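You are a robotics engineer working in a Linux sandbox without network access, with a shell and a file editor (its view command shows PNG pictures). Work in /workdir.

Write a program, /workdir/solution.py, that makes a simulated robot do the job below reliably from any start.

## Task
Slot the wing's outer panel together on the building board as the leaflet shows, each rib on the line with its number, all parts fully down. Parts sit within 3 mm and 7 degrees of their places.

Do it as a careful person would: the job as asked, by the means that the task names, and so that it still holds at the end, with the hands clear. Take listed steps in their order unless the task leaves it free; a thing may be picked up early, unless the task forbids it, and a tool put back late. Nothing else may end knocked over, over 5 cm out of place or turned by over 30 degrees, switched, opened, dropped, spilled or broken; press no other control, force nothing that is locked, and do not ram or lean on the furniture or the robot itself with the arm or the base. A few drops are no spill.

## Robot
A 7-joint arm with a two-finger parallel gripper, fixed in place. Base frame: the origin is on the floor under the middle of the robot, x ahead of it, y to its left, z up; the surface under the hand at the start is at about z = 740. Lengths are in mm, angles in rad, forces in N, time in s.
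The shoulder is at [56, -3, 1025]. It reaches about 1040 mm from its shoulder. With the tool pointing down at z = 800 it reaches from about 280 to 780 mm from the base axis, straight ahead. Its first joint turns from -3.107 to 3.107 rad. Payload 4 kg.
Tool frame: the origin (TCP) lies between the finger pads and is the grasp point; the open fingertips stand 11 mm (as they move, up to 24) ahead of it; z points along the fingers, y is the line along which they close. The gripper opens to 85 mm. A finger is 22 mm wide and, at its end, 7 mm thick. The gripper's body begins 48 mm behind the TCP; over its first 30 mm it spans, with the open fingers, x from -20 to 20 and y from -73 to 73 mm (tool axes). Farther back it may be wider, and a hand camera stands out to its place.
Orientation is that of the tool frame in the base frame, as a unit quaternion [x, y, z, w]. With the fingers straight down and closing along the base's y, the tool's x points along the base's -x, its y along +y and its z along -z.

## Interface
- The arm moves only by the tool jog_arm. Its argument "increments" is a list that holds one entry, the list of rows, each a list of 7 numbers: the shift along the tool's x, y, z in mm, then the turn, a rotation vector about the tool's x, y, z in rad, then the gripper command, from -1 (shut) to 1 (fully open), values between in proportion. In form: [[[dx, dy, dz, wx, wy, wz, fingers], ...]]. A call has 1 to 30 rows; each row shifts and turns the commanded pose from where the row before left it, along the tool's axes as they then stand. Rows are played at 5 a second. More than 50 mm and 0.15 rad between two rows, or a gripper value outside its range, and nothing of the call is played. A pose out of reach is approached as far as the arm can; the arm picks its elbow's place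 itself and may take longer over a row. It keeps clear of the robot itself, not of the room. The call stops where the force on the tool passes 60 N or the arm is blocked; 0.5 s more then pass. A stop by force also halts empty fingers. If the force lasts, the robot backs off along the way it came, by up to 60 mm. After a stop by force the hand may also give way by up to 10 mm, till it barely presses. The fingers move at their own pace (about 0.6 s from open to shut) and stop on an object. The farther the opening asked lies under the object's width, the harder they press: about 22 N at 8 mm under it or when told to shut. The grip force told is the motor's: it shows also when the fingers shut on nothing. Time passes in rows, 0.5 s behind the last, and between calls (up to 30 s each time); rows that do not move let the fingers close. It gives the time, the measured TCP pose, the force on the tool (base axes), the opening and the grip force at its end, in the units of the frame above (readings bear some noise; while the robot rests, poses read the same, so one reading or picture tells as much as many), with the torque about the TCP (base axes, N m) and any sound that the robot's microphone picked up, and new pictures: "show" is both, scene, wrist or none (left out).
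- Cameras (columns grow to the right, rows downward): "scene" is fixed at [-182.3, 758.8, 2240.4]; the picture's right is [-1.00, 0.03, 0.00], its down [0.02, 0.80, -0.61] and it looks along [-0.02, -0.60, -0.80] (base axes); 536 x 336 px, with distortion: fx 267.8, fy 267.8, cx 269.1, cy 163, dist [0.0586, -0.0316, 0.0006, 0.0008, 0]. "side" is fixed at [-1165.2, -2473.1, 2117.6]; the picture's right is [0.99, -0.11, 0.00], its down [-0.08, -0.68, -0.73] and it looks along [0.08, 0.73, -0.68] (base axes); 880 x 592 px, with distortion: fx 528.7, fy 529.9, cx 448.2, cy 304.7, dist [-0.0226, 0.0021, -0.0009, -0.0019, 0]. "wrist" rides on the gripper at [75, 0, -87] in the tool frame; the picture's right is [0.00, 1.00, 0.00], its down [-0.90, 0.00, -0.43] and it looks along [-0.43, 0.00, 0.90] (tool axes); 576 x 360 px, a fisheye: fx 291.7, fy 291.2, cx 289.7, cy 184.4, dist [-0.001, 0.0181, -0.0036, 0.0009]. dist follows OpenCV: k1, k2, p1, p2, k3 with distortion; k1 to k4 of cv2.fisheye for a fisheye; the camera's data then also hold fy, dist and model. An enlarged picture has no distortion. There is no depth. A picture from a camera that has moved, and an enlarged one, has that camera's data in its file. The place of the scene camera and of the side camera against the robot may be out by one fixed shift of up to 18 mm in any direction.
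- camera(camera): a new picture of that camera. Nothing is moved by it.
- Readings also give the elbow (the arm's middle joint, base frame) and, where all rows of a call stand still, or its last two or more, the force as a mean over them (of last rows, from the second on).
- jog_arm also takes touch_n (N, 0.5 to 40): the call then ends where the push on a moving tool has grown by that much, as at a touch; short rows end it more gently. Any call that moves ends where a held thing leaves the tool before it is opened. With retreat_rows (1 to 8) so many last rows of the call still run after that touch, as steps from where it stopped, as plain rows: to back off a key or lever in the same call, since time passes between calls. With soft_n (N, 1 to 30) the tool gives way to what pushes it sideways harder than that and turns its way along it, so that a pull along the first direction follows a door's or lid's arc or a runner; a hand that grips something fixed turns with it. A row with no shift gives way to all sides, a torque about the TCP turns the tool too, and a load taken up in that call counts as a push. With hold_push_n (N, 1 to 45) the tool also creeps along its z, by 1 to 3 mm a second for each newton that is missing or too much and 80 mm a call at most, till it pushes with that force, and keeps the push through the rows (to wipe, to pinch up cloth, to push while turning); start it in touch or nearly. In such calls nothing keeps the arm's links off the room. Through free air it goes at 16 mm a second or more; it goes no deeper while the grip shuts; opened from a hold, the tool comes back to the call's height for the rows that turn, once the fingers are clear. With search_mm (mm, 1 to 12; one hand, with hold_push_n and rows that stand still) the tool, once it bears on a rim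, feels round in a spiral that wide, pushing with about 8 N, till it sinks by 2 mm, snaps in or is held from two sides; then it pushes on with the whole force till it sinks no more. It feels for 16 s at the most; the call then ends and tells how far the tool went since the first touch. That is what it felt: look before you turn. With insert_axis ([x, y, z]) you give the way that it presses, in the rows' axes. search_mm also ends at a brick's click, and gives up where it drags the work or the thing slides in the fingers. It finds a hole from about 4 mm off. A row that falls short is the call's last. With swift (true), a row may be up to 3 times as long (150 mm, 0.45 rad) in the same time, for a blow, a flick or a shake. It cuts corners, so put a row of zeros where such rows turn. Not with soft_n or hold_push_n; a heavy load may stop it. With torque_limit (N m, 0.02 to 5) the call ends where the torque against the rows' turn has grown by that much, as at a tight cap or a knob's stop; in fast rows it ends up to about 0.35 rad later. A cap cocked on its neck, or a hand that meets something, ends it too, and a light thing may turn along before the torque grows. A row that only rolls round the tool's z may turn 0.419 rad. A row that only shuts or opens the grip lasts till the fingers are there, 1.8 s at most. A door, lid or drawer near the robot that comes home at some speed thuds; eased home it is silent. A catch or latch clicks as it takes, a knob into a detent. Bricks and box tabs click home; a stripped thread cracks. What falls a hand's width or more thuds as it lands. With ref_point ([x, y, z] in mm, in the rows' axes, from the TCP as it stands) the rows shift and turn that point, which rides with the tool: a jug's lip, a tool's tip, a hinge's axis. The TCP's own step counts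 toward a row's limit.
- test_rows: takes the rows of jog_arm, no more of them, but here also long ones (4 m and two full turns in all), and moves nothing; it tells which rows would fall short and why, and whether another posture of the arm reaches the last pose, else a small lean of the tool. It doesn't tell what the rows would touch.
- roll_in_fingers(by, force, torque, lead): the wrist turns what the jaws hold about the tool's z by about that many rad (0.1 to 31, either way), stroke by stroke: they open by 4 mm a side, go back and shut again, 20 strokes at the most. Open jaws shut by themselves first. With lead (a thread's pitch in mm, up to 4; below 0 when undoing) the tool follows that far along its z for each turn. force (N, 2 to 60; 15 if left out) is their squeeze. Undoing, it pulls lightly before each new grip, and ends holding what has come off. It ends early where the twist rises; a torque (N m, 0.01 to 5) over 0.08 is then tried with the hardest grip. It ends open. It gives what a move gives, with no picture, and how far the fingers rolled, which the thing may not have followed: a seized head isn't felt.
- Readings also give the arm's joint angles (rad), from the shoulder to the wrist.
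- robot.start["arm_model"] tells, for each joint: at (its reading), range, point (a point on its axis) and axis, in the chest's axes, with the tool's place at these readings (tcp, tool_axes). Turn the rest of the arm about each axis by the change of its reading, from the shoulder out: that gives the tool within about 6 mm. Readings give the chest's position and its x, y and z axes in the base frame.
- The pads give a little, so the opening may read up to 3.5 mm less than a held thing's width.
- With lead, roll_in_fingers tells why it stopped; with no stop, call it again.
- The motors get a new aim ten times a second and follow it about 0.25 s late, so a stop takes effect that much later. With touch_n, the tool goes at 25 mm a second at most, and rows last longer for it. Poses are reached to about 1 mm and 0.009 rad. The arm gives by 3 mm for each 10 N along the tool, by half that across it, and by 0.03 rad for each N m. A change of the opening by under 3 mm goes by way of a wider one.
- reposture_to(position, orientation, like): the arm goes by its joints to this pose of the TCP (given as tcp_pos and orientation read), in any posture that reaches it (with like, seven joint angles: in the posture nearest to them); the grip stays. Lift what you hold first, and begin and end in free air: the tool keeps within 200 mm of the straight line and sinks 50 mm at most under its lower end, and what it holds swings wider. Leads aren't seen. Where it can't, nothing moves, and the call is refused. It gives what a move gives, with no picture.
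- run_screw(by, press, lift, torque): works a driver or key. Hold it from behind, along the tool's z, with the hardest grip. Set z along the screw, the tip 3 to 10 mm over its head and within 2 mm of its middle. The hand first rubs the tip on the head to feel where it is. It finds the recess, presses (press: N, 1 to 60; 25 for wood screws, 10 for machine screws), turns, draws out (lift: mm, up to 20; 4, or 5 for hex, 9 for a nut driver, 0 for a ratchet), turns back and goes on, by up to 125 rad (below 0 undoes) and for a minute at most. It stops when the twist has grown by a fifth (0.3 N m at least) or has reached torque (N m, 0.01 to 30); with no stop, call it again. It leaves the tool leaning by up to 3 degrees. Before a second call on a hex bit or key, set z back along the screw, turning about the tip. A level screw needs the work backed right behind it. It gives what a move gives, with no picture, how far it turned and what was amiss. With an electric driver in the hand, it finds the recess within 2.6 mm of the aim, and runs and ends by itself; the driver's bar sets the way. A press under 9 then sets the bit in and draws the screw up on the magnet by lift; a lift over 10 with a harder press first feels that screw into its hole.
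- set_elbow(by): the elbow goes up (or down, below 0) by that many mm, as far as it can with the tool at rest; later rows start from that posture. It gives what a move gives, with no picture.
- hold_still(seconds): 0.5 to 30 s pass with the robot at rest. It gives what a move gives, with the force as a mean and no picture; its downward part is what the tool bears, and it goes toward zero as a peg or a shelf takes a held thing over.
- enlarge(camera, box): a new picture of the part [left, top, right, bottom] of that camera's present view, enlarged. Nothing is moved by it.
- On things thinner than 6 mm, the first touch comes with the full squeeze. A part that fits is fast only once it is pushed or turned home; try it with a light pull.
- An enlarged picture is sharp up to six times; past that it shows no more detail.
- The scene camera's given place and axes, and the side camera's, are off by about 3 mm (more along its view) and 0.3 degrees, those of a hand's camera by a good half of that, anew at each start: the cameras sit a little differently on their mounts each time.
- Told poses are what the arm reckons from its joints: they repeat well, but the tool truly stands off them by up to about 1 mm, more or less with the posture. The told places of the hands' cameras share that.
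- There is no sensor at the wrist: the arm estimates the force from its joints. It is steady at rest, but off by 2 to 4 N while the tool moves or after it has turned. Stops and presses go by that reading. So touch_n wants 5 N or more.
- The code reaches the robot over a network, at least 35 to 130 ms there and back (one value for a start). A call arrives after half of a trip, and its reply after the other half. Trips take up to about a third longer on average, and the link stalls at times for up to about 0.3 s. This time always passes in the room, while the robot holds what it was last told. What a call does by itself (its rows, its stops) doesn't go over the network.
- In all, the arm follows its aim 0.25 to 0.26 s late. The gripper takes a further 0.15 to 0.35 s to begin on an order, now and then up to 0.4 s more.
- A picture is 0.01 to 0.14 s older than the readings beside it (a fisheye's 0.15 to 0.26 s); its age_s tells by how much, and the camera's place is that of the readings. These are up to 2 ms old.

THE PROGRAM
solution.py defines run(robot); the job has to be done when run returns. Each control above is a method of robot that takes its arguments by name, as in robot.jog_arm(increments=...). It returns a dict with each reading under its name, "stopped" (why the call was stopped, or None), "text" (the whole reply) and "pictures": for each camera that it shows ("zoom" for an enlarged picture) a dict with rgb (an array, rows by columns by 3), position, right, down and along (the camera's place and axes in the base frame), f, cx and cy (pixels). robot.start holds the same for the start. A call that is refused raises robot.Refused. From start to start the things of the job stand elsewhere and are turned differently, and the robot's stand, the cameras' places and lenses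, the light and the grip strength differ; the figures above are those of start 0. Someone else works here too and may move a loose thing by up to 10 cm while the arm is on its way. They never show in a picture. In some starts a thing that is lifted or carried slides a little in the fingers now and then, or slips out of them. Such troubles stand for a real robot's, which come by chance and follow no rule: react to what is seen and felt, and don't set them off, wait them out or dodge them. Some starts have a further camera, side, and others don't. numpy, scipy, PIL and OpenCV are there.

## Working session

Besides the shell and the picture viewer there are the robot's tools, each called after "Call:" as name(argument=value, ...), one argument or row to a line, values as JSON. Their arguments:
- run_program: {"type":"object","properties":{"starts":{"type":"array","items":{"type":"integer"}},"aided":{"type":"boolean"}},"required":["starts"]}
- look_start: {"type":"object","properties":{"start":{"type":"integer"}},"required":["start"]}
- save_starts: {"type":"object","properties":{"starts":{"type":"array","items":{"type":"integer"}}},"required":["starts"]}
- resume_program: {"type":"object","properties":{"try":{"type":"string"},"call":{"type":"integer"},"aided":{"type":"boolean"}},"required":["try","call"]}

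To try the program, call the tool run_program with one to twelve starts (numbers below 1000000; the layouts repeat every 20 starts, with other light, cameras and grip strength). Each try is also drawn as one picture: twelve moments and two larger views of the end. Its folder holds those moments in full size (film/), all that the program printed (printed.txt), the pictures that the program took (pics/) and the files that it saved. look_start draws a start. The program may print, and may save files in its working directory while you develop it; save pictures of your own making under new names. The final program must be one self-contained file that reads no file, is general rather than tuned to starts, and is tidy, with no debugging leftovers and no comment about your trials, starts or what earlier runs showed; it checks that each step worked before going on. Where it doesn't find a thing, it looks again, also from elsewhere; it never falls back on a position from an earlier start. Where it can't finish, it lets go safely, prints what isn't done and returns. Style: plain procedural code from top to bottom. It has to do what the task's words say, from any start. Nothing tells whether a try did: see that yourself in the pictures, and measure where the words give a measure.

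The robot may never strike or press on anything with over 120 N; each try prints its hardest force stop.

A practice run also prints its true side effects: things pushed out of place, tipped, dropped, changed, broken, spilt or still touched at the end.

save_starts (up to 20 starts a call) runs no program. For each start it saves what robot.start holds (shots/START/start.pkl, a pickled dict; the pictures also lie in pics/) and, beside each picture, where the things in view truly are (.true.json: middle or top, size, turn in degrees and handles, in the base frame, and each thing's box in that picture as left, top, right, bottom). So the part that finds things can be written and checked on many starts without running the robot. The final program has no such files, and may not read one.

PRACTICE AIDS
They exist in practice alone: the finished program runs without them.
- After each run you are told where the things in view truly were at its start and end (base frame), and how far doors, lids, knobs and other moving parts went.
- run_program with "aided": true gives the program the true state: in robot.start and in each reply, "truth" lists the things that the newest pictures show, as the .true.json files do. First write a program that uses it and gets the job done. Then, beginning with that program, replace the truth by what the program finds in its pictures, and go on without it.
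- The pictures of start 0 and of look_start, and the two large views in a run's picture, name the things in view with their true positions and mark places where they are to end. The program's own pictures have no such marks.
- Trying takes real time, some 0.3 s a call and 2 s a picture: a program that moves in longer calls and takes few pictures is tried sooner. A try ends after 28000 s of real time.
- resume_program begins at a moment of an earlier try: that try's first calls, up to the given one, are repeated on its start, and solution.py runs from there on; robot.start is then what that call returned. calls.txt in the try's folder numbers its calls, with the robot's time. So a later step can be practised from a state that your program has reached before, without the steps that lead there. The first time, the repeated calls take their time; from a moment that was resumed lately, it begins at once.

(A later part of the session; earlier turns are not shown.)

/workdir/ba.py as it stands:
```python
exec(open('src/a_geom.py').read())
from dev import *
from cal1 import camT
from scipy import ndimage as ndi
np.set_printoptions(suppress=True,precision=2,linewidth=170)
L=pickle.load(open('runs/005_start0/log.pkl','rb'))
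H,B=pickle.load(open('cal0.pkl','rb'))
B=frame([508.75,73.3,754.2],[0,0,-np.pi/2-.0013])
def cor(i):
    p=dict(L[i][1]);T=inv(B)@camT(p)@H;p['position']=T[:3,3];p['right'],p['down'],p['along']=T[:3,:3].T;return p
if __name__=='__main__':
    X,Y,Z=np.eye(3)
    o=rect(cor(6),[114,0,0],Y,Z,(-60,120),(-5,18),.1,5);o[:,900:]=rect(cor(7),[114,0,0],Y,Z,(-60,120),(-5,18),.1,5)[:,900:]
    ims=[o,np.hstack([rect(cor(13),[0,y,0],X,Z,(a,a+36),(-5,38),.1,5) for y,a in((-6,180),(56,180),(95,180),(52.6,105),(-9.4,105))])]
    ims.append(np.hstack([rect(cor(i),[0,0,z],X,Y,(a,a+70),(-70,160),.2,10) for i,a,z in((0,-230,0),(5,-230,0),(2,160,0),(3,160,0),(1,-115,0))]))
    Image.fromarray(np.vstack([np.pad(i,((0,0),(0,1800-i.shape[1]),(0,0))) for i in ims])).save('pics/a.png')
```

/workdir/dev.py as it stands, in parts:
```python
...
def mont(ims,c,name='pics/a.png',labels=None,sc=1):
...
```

```bash
cd /workdir && ls && cat src/a_geom.py && cat solution.py && cat dev.py
```

```text
ba.py
ba2.py
cal0.pkl
cal1.py
dev.py
lib0.py
mont.py
pics
runs
shots
solution.py
src
start0
summ.py
t1.py
t2.py
t3.py
"""Dry fit of the wing's outer panel on its building board.

Every part has a small solid model. Poses come from fitting the models' edges to pictures
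of the hand camera; seating is felt from the arm's height and then checked by sight.
Lengths are in mm and poses are 4 x 4 matrices. In the board's frame, which the parts share,
x runs from the root to the tip, y from the main spar to the trailing edge, and z up.
"""
import itertools

import cv2
import numpy as np
from numpy.linalg import inv, norm
from scipy.optimize import least_squares, linear_sum_assignment
from scipy.spatial.transform import Rotation


# ---------------------------------------------------------------- poses

def frame(shift=(0, 0, 0), turn=(0, 0, 0)):
    pose = np.eye(4)
    pose[:3, :3] = Rotation.from_rotvec(turn).as_matrix()
    pose[:3, 3] = shift
    return pose


def twist(pose):
    """The shift and the rotation vector of a pose, as six numbers."""
    return np.r_[pose[:3, 3], Rotation.from_matrix(pose[:3, :3]).as_rotvec()]


def moved(pose, points):
    return np.asarray(points) @ pose[:3, :3].T + pose[:3, 3]


def raised(pose, height):
    return frame((0, 0, height)) @ pose


def turn_about(point, turn):
    return frame(point, turn) @ frame(-np.asarray(point, float))


def unit(vectors):
    return vectors / np.maximum(norm(vectors, axis=-1, keepdims=True), 1e-9)


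def wrapped(angle):
    return (angle + np.pi) % (2 * np.pi) - np.pi


def heading(vector):
    return np.arctan2(vector[1], vector[0])


# ---------------------------------------------------------------- solid models

CELL = 0.2  # grid on which a plate's outline is drawn


def within(solid, flat):
    """Which points of a plate's plane lie inside its outline."""
    cells = np.rint((flat - solid["corner"]) / CELL).astype(int)
    rows, columns = solid["mask"].shape
    return solid["mask"][cells[..., 1].clip(0, rows - 1), cells[..., 0].clip(0, columns - 1)] > 0


def spread(start, end, spacing, least=2):
    count = max(least, int(norm(end - start) / spacing))
    return start + (end - start) * ((np.arange(count) + 1) / (count + 1))[:, None]


def plate(outline, axis, low, high, hole=None, pose=np.eye(4)):
    """An outline in two axes, drawn out along the third from low to high.

    Its edge samples hold a point, a direction and the normals of the two faces that meet
    there; its skin samples hold a point and a normal.
    """
    loops = [np.array(loop, float) for loop in (outline, hole) if loop is not None]
    corner = loops[0].min(0) - 1
    mask = np.zeros(np.rint((loops[0].max(0) + 1 - corner) / CELL).astype(int)[::-1], np.uint8)
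    cv2.fillPoly(mask, [np.rint((loop - corner) / CELL).astype(np.int32) for loop in loops], 1)
    axes = pose @ np.eye(4)[:, [a for a in range(3) if a != axis] + [axis, 3]]
    solid = {"mask": mask, "corner": corner, "axes": axes,
             "box": np.array([[*loops[0].min(0), low], [*loops[0].max(0), high]])}
    out = np.array([0, 0, 1.0])
    edges, skin = [], []
    for loop, sense in zip(loops, (1, -1)):
        ring = np.c_[loop, np.zeros(len(loop))]
        ways = unit(np.roll(ring, -1, 0) - ring)
        normals = np.cross(ways, out) * sense * np.sign(cv2.contourArea(loop.astype(np.float32), True))
        for i, (start, end) in enumerate(zip(ring, np.roll(ring, -1, 0))):
            for point in spread(start, end, 4, 1 + (norm(end - start) > 2.5)):
                edges.append((point + low * out, ways[i], normals[i], -out))
                edges.append((point + high * out, ways[i], normals[i], out))
                skin += [(p, normals[i]) for p in spread(point + low * out, point + high * out, 6, 1)]
            edges += [(p, out, normals[i - 1], normals[i]) for p in spread(start + low * out, start + high * out, 4)]
    grid = np.array(list(itertools.product(*spread(*solid["box"][:, :2], 5, 4).T)))
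    inner = np.all([within(solid, grid + step) for step in ((1, 0), (-1, 0), (0, 1), (0, -1))], 0)
    for flat in grid[inner][::max(1, int(inner.sum() * 16 / (mask.sum() * CELL ** 2)))]:
        skin += [(np.r_[flat, low], -out), (np.r_[flat, high], out)]
    solid["edges"] = carried_samples(axes, np.array(edges))
    solid["skin"] = carried_samples(axes, np.array(skin))
    solid["corners"] = moved(axes, [[*flat, level] for flat in loops[0] for level in (low, high)])
    return solid


def carried_samples(pose, samples):
    result = samples @ pose[:3, :3].T
    result[:, 0] += pose[:3, 3]
    return result


def body(*solids):
    model = {key: np.concatenate([solid[key] for solid in solids]) for key in ("edges", "skin", "corners")}
    model["solids"] = solids
    model["middle"] = (model["corners"].min(0) + model["corners"].max(0)) / 2
    model["size"] = np.ptp(model["corners"], axis=0)
    return model


def oblong(left, right, low, high):
    return [(left, low), (right, low), (right, high), (left, high)]


def slot(middle, width, mouth, floor, lead=1.5):
    """The corners of a slot with a bevelled mouth, from left to right."""
    throat = mouth + np.sign(floor - mouth) * 1.3 * lead
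    side = [(width / 2 + lead, mouth), (width / 2, throat), (width / 2, floor)]
    return [(middle - u, v) for u, v in side] + [(middle + u, v) for u, v in side[::-1]]


def hidden(points, eye, obstacles):
    """Which points are screened from the eye by any of the (model, pose) obstacles."""
    result = np.zeros(len(points), bool)
    for model, pose in obstacles:
        for solid in model["solids"]:
            back = inv(pose @ solid["axes"])
            starts = moved(back, points)
            ways = moved(back, eye) - starts + 1e-9
            crossings = (solid["box"][:, None] - starts) / ways
            first, last = crossings.min(0).max(1).clip(0, 1), crossings.max(0).min(1).clip(0, 1)
            hit = np.flatnonzero((first < last) & ~result)
            steps = first[hit, None] + (last - first)[hit, None] * np.linspace(0, 1, 16) ** 1.5
            result[hit] = within(solid, starts[hit, None, :2] + steps[..., None] * ways[hit, None, :2]).any(1)
    return result

"""Dry fit of the wing's outer panel on its building board.

Every part has a small solid model. Poses come from fitting the models' edges to pictures
of the hand camera; seating is felt from the arm's height and then checked by sight.
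Lengths are in mm and poses are 4 x 4 matrices. In the board's frame, which the parts share,
x runs from the root to the tip, y from the main spar to the trailing edge, and z up.
"""
import itertools

import cv2
import numpy as np
from numpy.linalg import inv, norm
from scipy.optimize import least_squares, linear_sum_assignment
from scipy.spatial.transform import Rotation


# ---------------------------------------------------------------- poses

def frame(shift=(0, 0, 0), turn=(0, 0, 0)):
    pose = np.eye(4)
    pose[:3, :3] = Rotation.from_rotvec(turn).as_matrix()
    pose[:3, 3] = shift
    return pose


def twist(pose):
    """The shift and the rotation vector of a pose, as six numbers."""
    return np.r_[pose[:3, 3], Rotation.from_matrix(pose[:3, :3]).as_rotvec()]


def moved(pose, points):
    return np.asarray(points) @ pose[:3, :3].T + pose[:3, 3]


def raised(pose, height):
    return frame((0, 0, height)) @ pose


def turn_about(point, turn):
    return frame(point, turn) @ frame(-np.asarray(point, float))


def unit(vectors):
    return vectors / np.maximum(norm(vectors, axis=-1, keepdims=True), 1e-9)


def wrapped(angle):
    return (angle + np.pi) % (2 * np.pi) - np.pi


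def heading(vector):
    return np.arctan2(vector[1], vector[0])


# ---------------------------------------------------------------- solid models

CELL = 0.2  # grid on which a plate's outline is drawn


def within(solid, flat):
    """Which points of a plate's plane lie inside its outline."""
    cells = np.rint((flat - solid["corner"]) / CELL).astype(int)
    rows, columns = solid["mask"].shape
    return solid["mask"][cells[..., 1].clip(0, rows - 1), cells[..., 0].clip(0, columns - 1)] > 0


def spread(start, end, spacing, least=2):
    count = max(least, int(norm(end - start) / spacing))
    return start + (end - start) * ((np.arange(count) + 1) / (count + 1))[:, None]


def plate(outline, axis, low, high, hole=None, pose=np.eye(4)):
    """An outline in two axes, drawn out along the third from low to high.

    Its edge samples hold a point, a direction and the normals of the two faces that meet
    there; its skin samples hold a point and a normal.
    """
    loops = [np.array(loop, float) for loop in (outline, hole) if loop is not None]
    corner = loops[0].min(0) - 1
    mask = np.zeros(np.rint((loops[0].max(0) + 1 - corner) / CELL).astype(int)[::-1], np.uint8)
    cv2.fillPoly(mask, [np.rint((loop - corner) / CELL).astype(np.int32) for loop in loops], 1)
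    axes = pose @ np.eye(4)[:, [a for a in range(3) if a != axis] + [axis, 3]]
    solid = {"mask": mask, "corner": corner, "axes": axes,
             "box": np.array([[*loops[0].min(0), low], [*loops[0].max(0), high]])}
    out = np.array([0, 0, 1.0])
    edges, skin = [], []
    for loop, sense in zip(loops, (1, -1)):
        ring = np.c_[loop, np.zeros(len(loop))]
        ways = unit(np.roll(ring, -1, 0) - ring)
        normals = np.cross(ways, out) * sense * np.sign(cv2.contourArea(loop.astype(np.float32), True))
        for i, (start, end) in enumerate(zip(ring, np.roll(ring, -1, 0))):
            for point in spread(start, end, 4, 1 + (norm(end - start) > 2.5)):
                edges.append((point + low * out, ways[i], normals[i], -out))
                edges.append((point + high * out, ways[i], normals[i], out))
                skin += [(p, normals[i]) for p in spread(point + low * out, point + high * out, 6, 1)]
            edges += [(p, out, normals[i - 1], normals[i]) for p in spread(start + low * out, start + high * out, 4)]
    grid = np.array(list(itertools.product(*spread(*solid["box"][:, :2], 5, 4).T)))
    inner = np.all([within(solid, grid + step) for step in ((1, 0), (-1, 0), (0, 1), (0, -1))], 0)
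    for flat in grid[inner][::max(1, int(inner.sum() * 16 / (mask.sum() * CELL ** 2)))]:
        skin += [(np.r_[flat, low], -out), (np.r_[flat, high], out)]
    solid["edges"] = carried_samples(axes, np.array(edges))
    solid["skin"] = carried_samples(axes, np.array(skin))
    solid["corners"] = moved(axes, [[*flat, level] for flat in loops[0] for level in (low, high)])
    return solid


def carried_samples(pose, samples):
    result = samples @ pose[:3, :3].T
    result[:, 0] += pose[:3, 3]
    return result


def body(*solids):
    model = {key: np.concatenate([solid[key] for solid in solids]) for key in ("edges", "skin", "corners")}
    model["solids"] = solids
    model["middle"] = (model["corners"].min(0) + model["corners"].max(0)) / 2
    model["size"] = np.ptp(model["corners"], axis=0)
    return model


def oblong(left, right, low, high):
    return [(left, low), (right, low), (right, high), (left, high)]


def slot(middle, width, mouth, floor, lead=1.5):
    """The corners of a slot with a bevelled mouth, from left to right."""
    throat = mouth + np.sign(floor - mouth) * 1.3 * lead
    side = [(width / 2 + lead, mouth), (width / 2, throat), (width / 2, floor)]
    return [(middle - u, v) for u, v in side] + [(middle + u, v) for u, v in side[::-1]]


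def hidden(points, eye, obstacles):
    """Which points are screened from the eye by any of the (model, pose) obstacles."""
    result = np.zeros(len(points), bool)
    for model, pose in obstacles:
        for solid in model["solids"]:
            back = inv(pose @ solid["axes"])
            starts = moved(back, points)
            ways = moved(back, eye) - starts + 1e-9
            crossings = (solid["box"][:, None] - starts) / ways
            first, last = crossings.min(0).max(1).clip(0, 1), crossings.max(0).min(1).clip(0, 1)
            hit = np.flatnonzero((first < last) & ~result)
            steps = first[hit, None] + (last - first)[hit, None] * np.linspace(0, 1, 16) ** 1.5
            result[hit] = within(solid, starts[hit, None, :2] + steps[..., None] * ways[hit, None, :2]).any(1)
    return result

import pickle,time
LOG=[]
def tool_pose(r): return frame(r['tcp_pos'],Rotation.from_quat(r['orientation']).as_rotvec())
def upright(p,yaw,pitch=0.): return frame(p,(0,0,yaw))@frame(turn=(np.pi,0,0))@frame(turn=(0,pitch,0))
MOUNT=frame((75,0,-87.1),(0,-.4445,0))@frame(turn=(0,0,np.pi/2))
AX=np.array([60,0,1025.])
def go(arm,T,g=1):
    A=arm['aim']
    rel=lambda P:wrapped(heading(P[:3,0])-heading(P[:3,3]-AX))
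    dy=rel(T)-rel(A)+wrapped(heading(T[:3,3]-AX)-heading(A[:3,3]-AX))
    rest=twist(inv(frame(turn=(0,0,dy))@A)@T)[3:]
    n=int(max(1,norm(T[:3,3]-A[:3,3])/40,(abs(dy)+norm(rest))/.14))+1
    rows=[];P=A
    for t in np.arange(1,n+1)/n:
        Q=frame(turn=(0,0,dy*t))@A@frame(turn=rest*t);Q[:3,3]=A[:3,3]*(1-t)+T[:3,3]*t
        rows.append([*twist(inv(P)@Q).tolist(),g]);P=Q
    rows+=[[0]*6+[g]]*3
    for k in range(0,len(rows),30): r=arm['robot'].jog_arm(increments=[rows[k:k+30]])
    arm['aim']=T;arm['r']=r
    print(r['time'],twist(inv(T)@tool_pose(r)).round(3),r['joint angles'],r['stopped'])
def snap(arm,tag,box):
    r=arm['robot'].enlarge(camera='wrist',box=box)
    LOG.append((tag,r['pictures']['zoom'],{k:v for k,v in arm['r'].items() if k not in('pictures',)}))
def over(p,h,yaw,pitch=.44):
    T=upright((0,0,0),yaw,pitch);C=T@MOUNT
    T[:3,3]=np.array(p)-C[:3,2]*h-C[:3,3];return T
def run(robot):
    np.set_printoptions(suppress=True)
    arm=dict(robot=robot,aim=tool_pose(robot.start),r=robot.start)
    tr=robot.start['truth']
    az0=heading(arm['aim'][:3,3]-AX)
    azs=np.radians([-35,10,50] if abs(tr[0]['yaw'])>70 else [0,40,80])
    if abs(az0-azs[0])>abs(az0-azs[-1]): azs=azs[::-1]
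    for a in azs:
        go(arm,over([60+530*np.cos(a),530*np.sin(a),750],400,a))
        snap(arm,'fan',[110,0,470,360])
    a=np.radians(tr[0]['yaw']+90);n=np.array([np.cos(a),np.sin(a),0]);c=np.array(tr[0]['centre'])
    go(arm,over(c+n*250,240,a));snap(arm,'board',[90,0,490,360])
    go(arm,over(c+n*62,250,a,0.1));snap(arm,'strips',[90,0,490,360])
    a=np.radians(tr[6]['yaw']+90);c=np.mean([t['centre'] for t in tr[6:16]],0)
    go(arm,over(c,230,a));snap(arm,'ribs',[130,20,450,340])
    pickle.dump(LOG,open('log.pkl','wb'))
import numpy as np, cv2, pickle
from PIL import Image
def mont(ims,c,name='pics/a.png',labels=None,sc=1):
    ims=[np.ascontiguousarray(i if i.ndim==3 else np.dstack([i]*3)).astype(np.uint8).copy() for i in ims]
    if sc!=1: ims=[cv2.resize(i,None,fx=sc,fy=sc,interpolation=cv2.INTER_AREA if sc<1 else cv2.INTER_CUBIC) for i in ims]
    h=max(i.shape[0] for i in ims);w=max(i.shape[1] for i in ims)
    o=np.zeros((h*((len(ims)+c-1)//c),w*c,3),np.uint8)
    for k,i in enumerate(ims):
        if labels is not None: cv2.putText(i,str(labels[k]),(4,16),0,0.5,(255,255,0),1,cv2.LINE_AA)
        o[k//c*h:k//c*h+i.shape[0],k%c*w:k%c*w+i.shape[1]]=i
    Image.fromarray(o).save(name)
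def bright(i,g=0.7): return (255*(i/255.)**g).astype(np.uint8)
def proj0(p,P):
    q=(P-p['position'])@np.array([p['right'],p['down'],p['along']]).T
    return np.stack([p['cx']+p['f']*q[...,0]/q[...,2],p['cy']+p['f']*q[...,1]/q[...,2]],-1)
def rect(p,O,U,V,ur,vr,res,grid=0,g=0.7):
    us=np.arange(ur[0],ur[1],res);vs=np.arange(vr[1],vr[0],-res)
    P=np.array(O,float)+us[None,:,None]*np.array(U,float)+vs[:,None,None]*np.array(V,float)
    m=proj0(p,P).astype(np.float32)
    o=bright(cv2.remap(p['rgb'],m[...,0],m[...,1],cv2.INTER_CUBIC),g)
    if grid:
        o2=o.copy()
        for u in np.arange(np.ceil(ur[0]/grid)*grid,ur[1],grid):
            x=int(round((u-ur[0])/res));cv2.line(o2,(x,0),(x,o.shape[0]),(0,255,255),1);cv2.putText(o,'%g'%u,(x+2,o.shape[0]-3),0,.35,(255,255,0),1)
        for v in np.arange(np.ceil(vr[0]/grid)*grid,vr[1],grid):
            y=int(round((vr[1]-v)/res));cv2.line(o2,(0,y),(o.shape[1],y),(0,255,255),1);cv2.putText(o,'%g'%v,(2,y-2),0,.35,(255,255,0),1)
        o=cv2.addWeighted(o,.8,o2,.2,0)
    return o
```

```bash
cd /workdir && cat ba2.py && cat cal1.py && cat mont.py
```

```text
from ba import *
def maps(rgb):
    lg=cv2.GaussianBlur(np.log(rgb.astype(np.float32)+40),(0,0),0.8)
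    gx=cv2.Sobel(lg,-1,1,0,scale=1/8);gy=cv2.Sobel(lg,-1,0,1,scale=1/8)
    E=np.dstack([(gx*gx).mean(2),(gx*gy).mean(2),(gy*gy).mean(2)])
    r=cv2.GaussianBlur(lg[...,0],(0,0),0.7)
    I=np.dstack([cv2.Sobel(r,-1,*o,scale=1/4) for o in((2,0),(1,1),(0,2))])
    return E,I
def pr(p,T,P):
    q=moved(T,P);return np.c_[p['cx']+p['f']*q[:,0]/q[:,2],p['cy']+p['f']*q[:,1]/q[:,2]]
def match(p,T,P,D,M,r,thr):
    u=pr(p,T,P);d=unit(pr(p,T,P+D*.1)-u);n=np.c_[-d[:,1],d[:,0]]
    ts=np.arange(-r,r+.01,.1);q=(u[:,None]+n[:,None]*ts[:,None]).astype(np.float32)
    m=cv2.remap(M,q[...,0],q[...,1],cv2.INTER_CUBIC)
    s=np.einsum('ijk,ik->ij',m,np.c_[n[:,0]**2,2*n[:,0]*n[:,1],n[:,1]**2])
    k=(s*np.exp(-(ts/r)**2*.0)).argmax(1);ok=(s[np.arange(len(k)),k]>thr)&(k>0)&(k<len(ts)-1)&(u.min(1)>5)&(u.max(1)<570)
    return u+n*ts[k][:,None],n,ok
le=lambda x:-36.9+.0347*x
te=lambda x:107+-.0903*x
blocks=[]
for x in(-80,120):
    for y,h,a in((5.9,8,0),(-5.9,8,0),(67.9,5,0),(56.1,5,0),(le(x)+3.9,4,.0347),(le(x)-13.9,4,.0347),(te(x)-3.9,3,-.09),(te(x)+26,3,-.09)): blocks.append([x,y,h,a])
for x in(-200,200):
    for y,h in((0,28),(62,21),(le(x)-5,7),(te(x)+12,7)): blocks.append([x,y,h,np.pi/2])
blocks=np.array(blocks);b0=blocks.copy()
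def blk(b):
    T=frame([b[0],b[1],0],[0,0,b[3]])
    return body(plate(oblong(-6,6,-3.5,3.5),2,0,b[2],pose=T),plate(oblong(-4,4,-1.5,1.5),2,0,b[2]+4,pose=T))
import cal1
P,D,ID=cal1.P.copy(),cal1.D,cal1.ID
P[:,0]*=.9956;Nn=np.abs(D[:,[1,0,2]])
ix=[0,1,2,3,4,5,11,6,7,12,13]
T0=[inv(camT(L[i][1])@H)@B for i in ix];Ms=[maps(L[i][1]['rgb']) for i in ix]
cal1.P=P
Ts=[cal1.pnp(L[i][1],T)[0] if j<7 else T for j,(i,T) in enumerate(zip(ix,T0))]
ix=ix[:7];n=len(ix)
dl=np.zeros(24)
for r in(4,3,2,2,1.5):
    ms=[blk(b) for b in blocks];E=np.concatenate([m['edges'] for m in ms]);BI=np.concatenate([[k]*len(m['edges']) for k,m in enumerate(ms)])
    obs=[]
    for j,i in enumerate(ix):
        p=L[i][1];eye=inv(Ts[j])[:3,3];w=unit(eye-E[:,0]);f1=(E[:,2]*w).sum(1);f2=(E[:,3]*w).sum(1)
        vis=(np.maximum(f1,f2)>.05)&(np.minimum(f1,f2)<0)&~hidden(E[:,0]+.3*unit(E[:,2]+E[:,3]),eye,[(m,np.eye(4)) for m in ms])
        t,nn,ok=match(p,Ts[j],E[:,0],E[:,1],Ms[j][0],r,.02**2);ok&=vis
        t2,n2,ok2=match(p,Ts[j],P+Nn*dl[ID][:,None],D,Ms[j][1],r,.005)
        obs.append((t[ok],nn[ok],ok,t2[ok2],n2[ok2],ok2))
    def fn(x):
        db=x[6*n:6*n+72].reshape(-1,3);d=x[6*n+72:6*n+96];out=[]
        Q=E[:,0]+db[BI]*np.c_[np.ones((len(E),2)),E[:,0,2]>blocks[BI,2]-.01]
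        for j,i in enumerate(ix):
            T=Ts[j]@frame(x[6*j:6*j+3],x[6*j+3:6*j+6]/100);t,nn,ok,t2,n2,ok2=obs[j];p=L[i][1]
            out+=[((pr(p,T,Q[ok])-t)*nn).sum(1),((pr(p,T,(P+Nn*(dl+d)[ID][:,None])[ok2])-t2)*n2).sum(1)]
            out.append(twist(frame(x[-6:-3],x[-3:]/100)@inv(T0[j])@frame(x[-12:-9],x[-9:-6]/100)@T)*[1,1,1,300,300,300]*.7)
        bb=blocks[:,:3]+db-b0[:,:3]
        out+=[bb.ravel()*.02,x[-12:-6]*.05,np.array([bb[[16,17,20,21],0].mean(),bb[0:4,1].mean(),bb[8:12,1].mean()])*5]
        return np.concatenate(out)
    s=least_squares(fn,np.zeros(6*n+108),loss='soft_l1',f_scale=.3,max_nfev=12);x=s.x
    blocks[:,:3]+=x[6*n:6*n+72].reshape(-1,3);dl+=x[6*n+72:6*n+96]
    for j in range(n): Ts[j]=Ts[j]@frame(x[6*j:6*j+3],x[6*j+3:6*j+6]/100)
    print(r,np.median(abs(s.fun)),x[-12:])
print(np.c_[blocks,blocks[:,:3]-b0[:,:3]])
print([round(float(((P+Nn*dl[ID][:,None])*Nn).sum(1)[ID==k][0]),2) for k in range(24)])
for j in range(n): print(twist(frame(x[-6:-3],x[-3:]/100)@inv(T0[j])@frame(x[-12:-9],x[-9:-6]/100)@Ts[j])*[1,1,1,1e3,1e3,1e3])
from dev import *
from scipy.spatial.transform import Rotation as Rot
from scipy.optimize import least_squares
from scipy import ndimage as ndi
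np.set_printoptions(suppress=True,precision=3,linewidth=170)
def se3(x):
    T=np.eye(4);T[:3,:3]=Rot.from_rotvec(x[3:]).as_matrix();T[:3,3]=x[:3];return T
def lg(T): return np.r_[T[:3,3],Rot.from_matrix(T[:3,:3]).as_rotvec()]
def camT(p):
    T=np.eye(4);T[:3,:3]=Rot.from_matrix(np.array([p['right'],p['down'],p['along']]).T).as_matrix();T[:3,3]=p['position'];return T
def toolT(r):
    T=np.eye(4);T[:3,:3]=Rot.from_quat(r['orientation']).as_matrix();T[:3,3]=r['tcp_pos'];return T
inv=np.linalg.inv
lines=[]
for k in range(10):
    for s in(-1.9,1.9): lines.append(((-180+40*k+s,-27),(-180+40*k+s,88)))
for y in(-2,2,60,64): lines.append(((-190,y),(190,y)))
P=[];D=[];ID=[]
for i,(a,b) in enumerate(lines):
    a=np.r_[a,0.];b=np.r_[b,0.];l=np.linalg.norm(b-a)
    for t in np.arange(0,l,2.):
        q=a+(b-a)*t/l
        if i<20 and (min(abs(q[1]),abs(q[1]-62))<4): continue
        if i>=20 and abs((q[0]+200)%40-20)<4: continue
        P.append(q);D.append((b-a)/l);ID.append(i)
P=np.array(P);D=np.array(D);ID=np.array(ID)
def pr(p,T,P):
    q=P@T[:3,:3].T+T[:3,3];return np.c_[p['cx']+p['f']*q[:,0]/q[:,2],p['cy']+p['f']*q[:,1]/q[:,2]]
def pnp(p,T):
    g=ndi.gaussian_filter(np.log(p['rgb'][...,0]+10.),0.9)
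    def resp(T,ts):
        u=pr(p,T,P);d=pr(p,T,P+D*.1)-u;d/=np.linalg.norm(d,axis=1)[:,None];n=np.c_[-d[:,1],d[:,0]]
        f=lambda o:ndi.map_coordinates(g,[u[:,1:]+n[:,1:]*(ts+o),u[:,:1]+n[:,:1]*(ts+o)],order=3,prefilter=False,mode='nearest')
        return u,n,np.minimum(f(-2.5),f(2.5))-f(0),f(-1.5)+f(1.5)-2*f(0)
    best=max(((np.clip(resp(T@se3([x,y,0,0,0,0]),np.zeros(1))[2],0,.1).sum(),x,y) for x in np.arange(-5,5,.3) for y in np.arange(-5,5,.3)))
    T=T@se3([best[1],best[2],0,0,0,0])
    for r in (4,3,2,2):
        ts=np.arange(-r,r+.01,.1)
        u,n,a,b=resp(T,ts);k=b.argmax(1);ok=(a[np.arange(len(k)),k]>.03)&(k>0)&(k<len(ts)-1)&(u.min(1)>5)&(u.max(1)<570)
        tg=u+n*ts[k][:,None]
        fn=lambda x:((pr(p,T@se3(x),P)-tg)*n).sum(1)[ok]
        s=least_squares(fn,np.zeros(6),loss='cauchy',f_scale=r/6,x_scale=[1,1,1,.01,.01,.01]);T=T@se3(s.x)
    return T,ok.sum(),np.median(abs(s.fun))
if __name__=='__main__':
    for s in range(4):
        d=pickle.load(open(f'shots/{s}/start.pkl','rb'));X=inv(toolT(d))@camT(d['pictures']['wrist']);print(X[:3].ravel())
    L=pickle.load(open('runs/005_start0/log.pkl','rb'))
    print(np.mean([inv(toolT(l[2]))@camT(l[1]) for l in L],0).round(4).tolist())
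    B=se3([508.6,72.5,753,0,0,-np.pi/2]);out=[]
    for i in (0,1,2,3,4,5,11):
        p=L[i][1];T,n,e=pnp(p,inv(camT(p))@B);out.append((camT(p),T))
        print(i,n,round(e,3),lg(inv(B)@camT(p)@T)*[1,1,1,1e3,1e3,1e3])
    fn=lambda x:np.concatenate([lg(inv(B@se3(x[6:]))@C@se3(x[:6])@T)*[1,1,1,300,300,300] for C,T in out]+[x[:6]*[.1,.1,.1,50,50,50]])
    s=least_squares(fn,np.zeros(12));print(s.x.reshape(2,6)*[1,1,1,1e3,1e3,1e3]);print(s.fun.reshape(-1,6)*[1,1,1,3.33,3.33,3.33])
    pickle.dump((se3(s.x[:6]),B@se3(s.x[6:])),open('cal0.pkl','wb'))
import sys,numpy as np
from PIL import Image
# usage: mont.py out cols rot scale files...
out=sys.argv[1];c=int(sys.argv[2]);rot=int(sys.argv[3]);sc=float(sys.argv[4])
ims=[Image.open(f).convert('RGB') for f in sys.argv[5:]]
ims=[i.rotate(rot,expand=True) for i in ims]
ims=[np.array(i.resize((int(i.width*sc),int(i.height*sc)),Image.LANCZOS)) for i in ims]
h=max(i.shape[0] for i in ims);w=max(i.shape[1] for i in ims)
o=np.zeros((h*((len(ims)+c-1)//c),w*c,3),np.uint8)
for k,i in enumerate(ims): o[k//c*h:k//c*h+i.shape[0],k%c*w:k%c*w+i.shape[1]]=i
Image.fromarray(o).save(out)
```

```bash
cd /workdir && cat > v1.py <<'E'
from dev import *
S=[1,2,3,6,7,8,9,10,12,14,16,19]
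L={s:pickle.load(open(f'runs/007_start{s}/log.pkl','rb')) for s in S}
mont([l[1]['rgb'] for s in S[:6] for l in L[s]],6,'pics/a.png',[f'{s} {l[0]}' for s in S[:6] for l in L[s]],.55)
mont([l[1]['rgb'] for s in S[6:] for l in L[s]],6,'pics/b.png',[f'{s} {l[0]}' for s in S[6:] for l in L[s]],.55)
print(L[1][0][2]['truth'][:2], L[1][0][1].keys())
E
python3 v1.py
```

```text
[{'name': 'main spar', 'centre': [232.0, 386.0, 761.0], 'size': [392.0, 4.0, 18.0], 'yaw': -43.0, 'tilt': 0, 'foot_top_z': [752.0, 770.0]}, {'name': 'thin spar cap', 'centre': [247.0, 402.0, 754.0], 'size': [392.0, 5.0, 5.0], 'yaw': -43.0, 'tilt': 0, 'foot_top_z': [752.0, 757.0]}] dict_keys(['position', 'right', 'down', 'along', 'f', 'cx', 'cy', 'age_s', 'rgb'])
```

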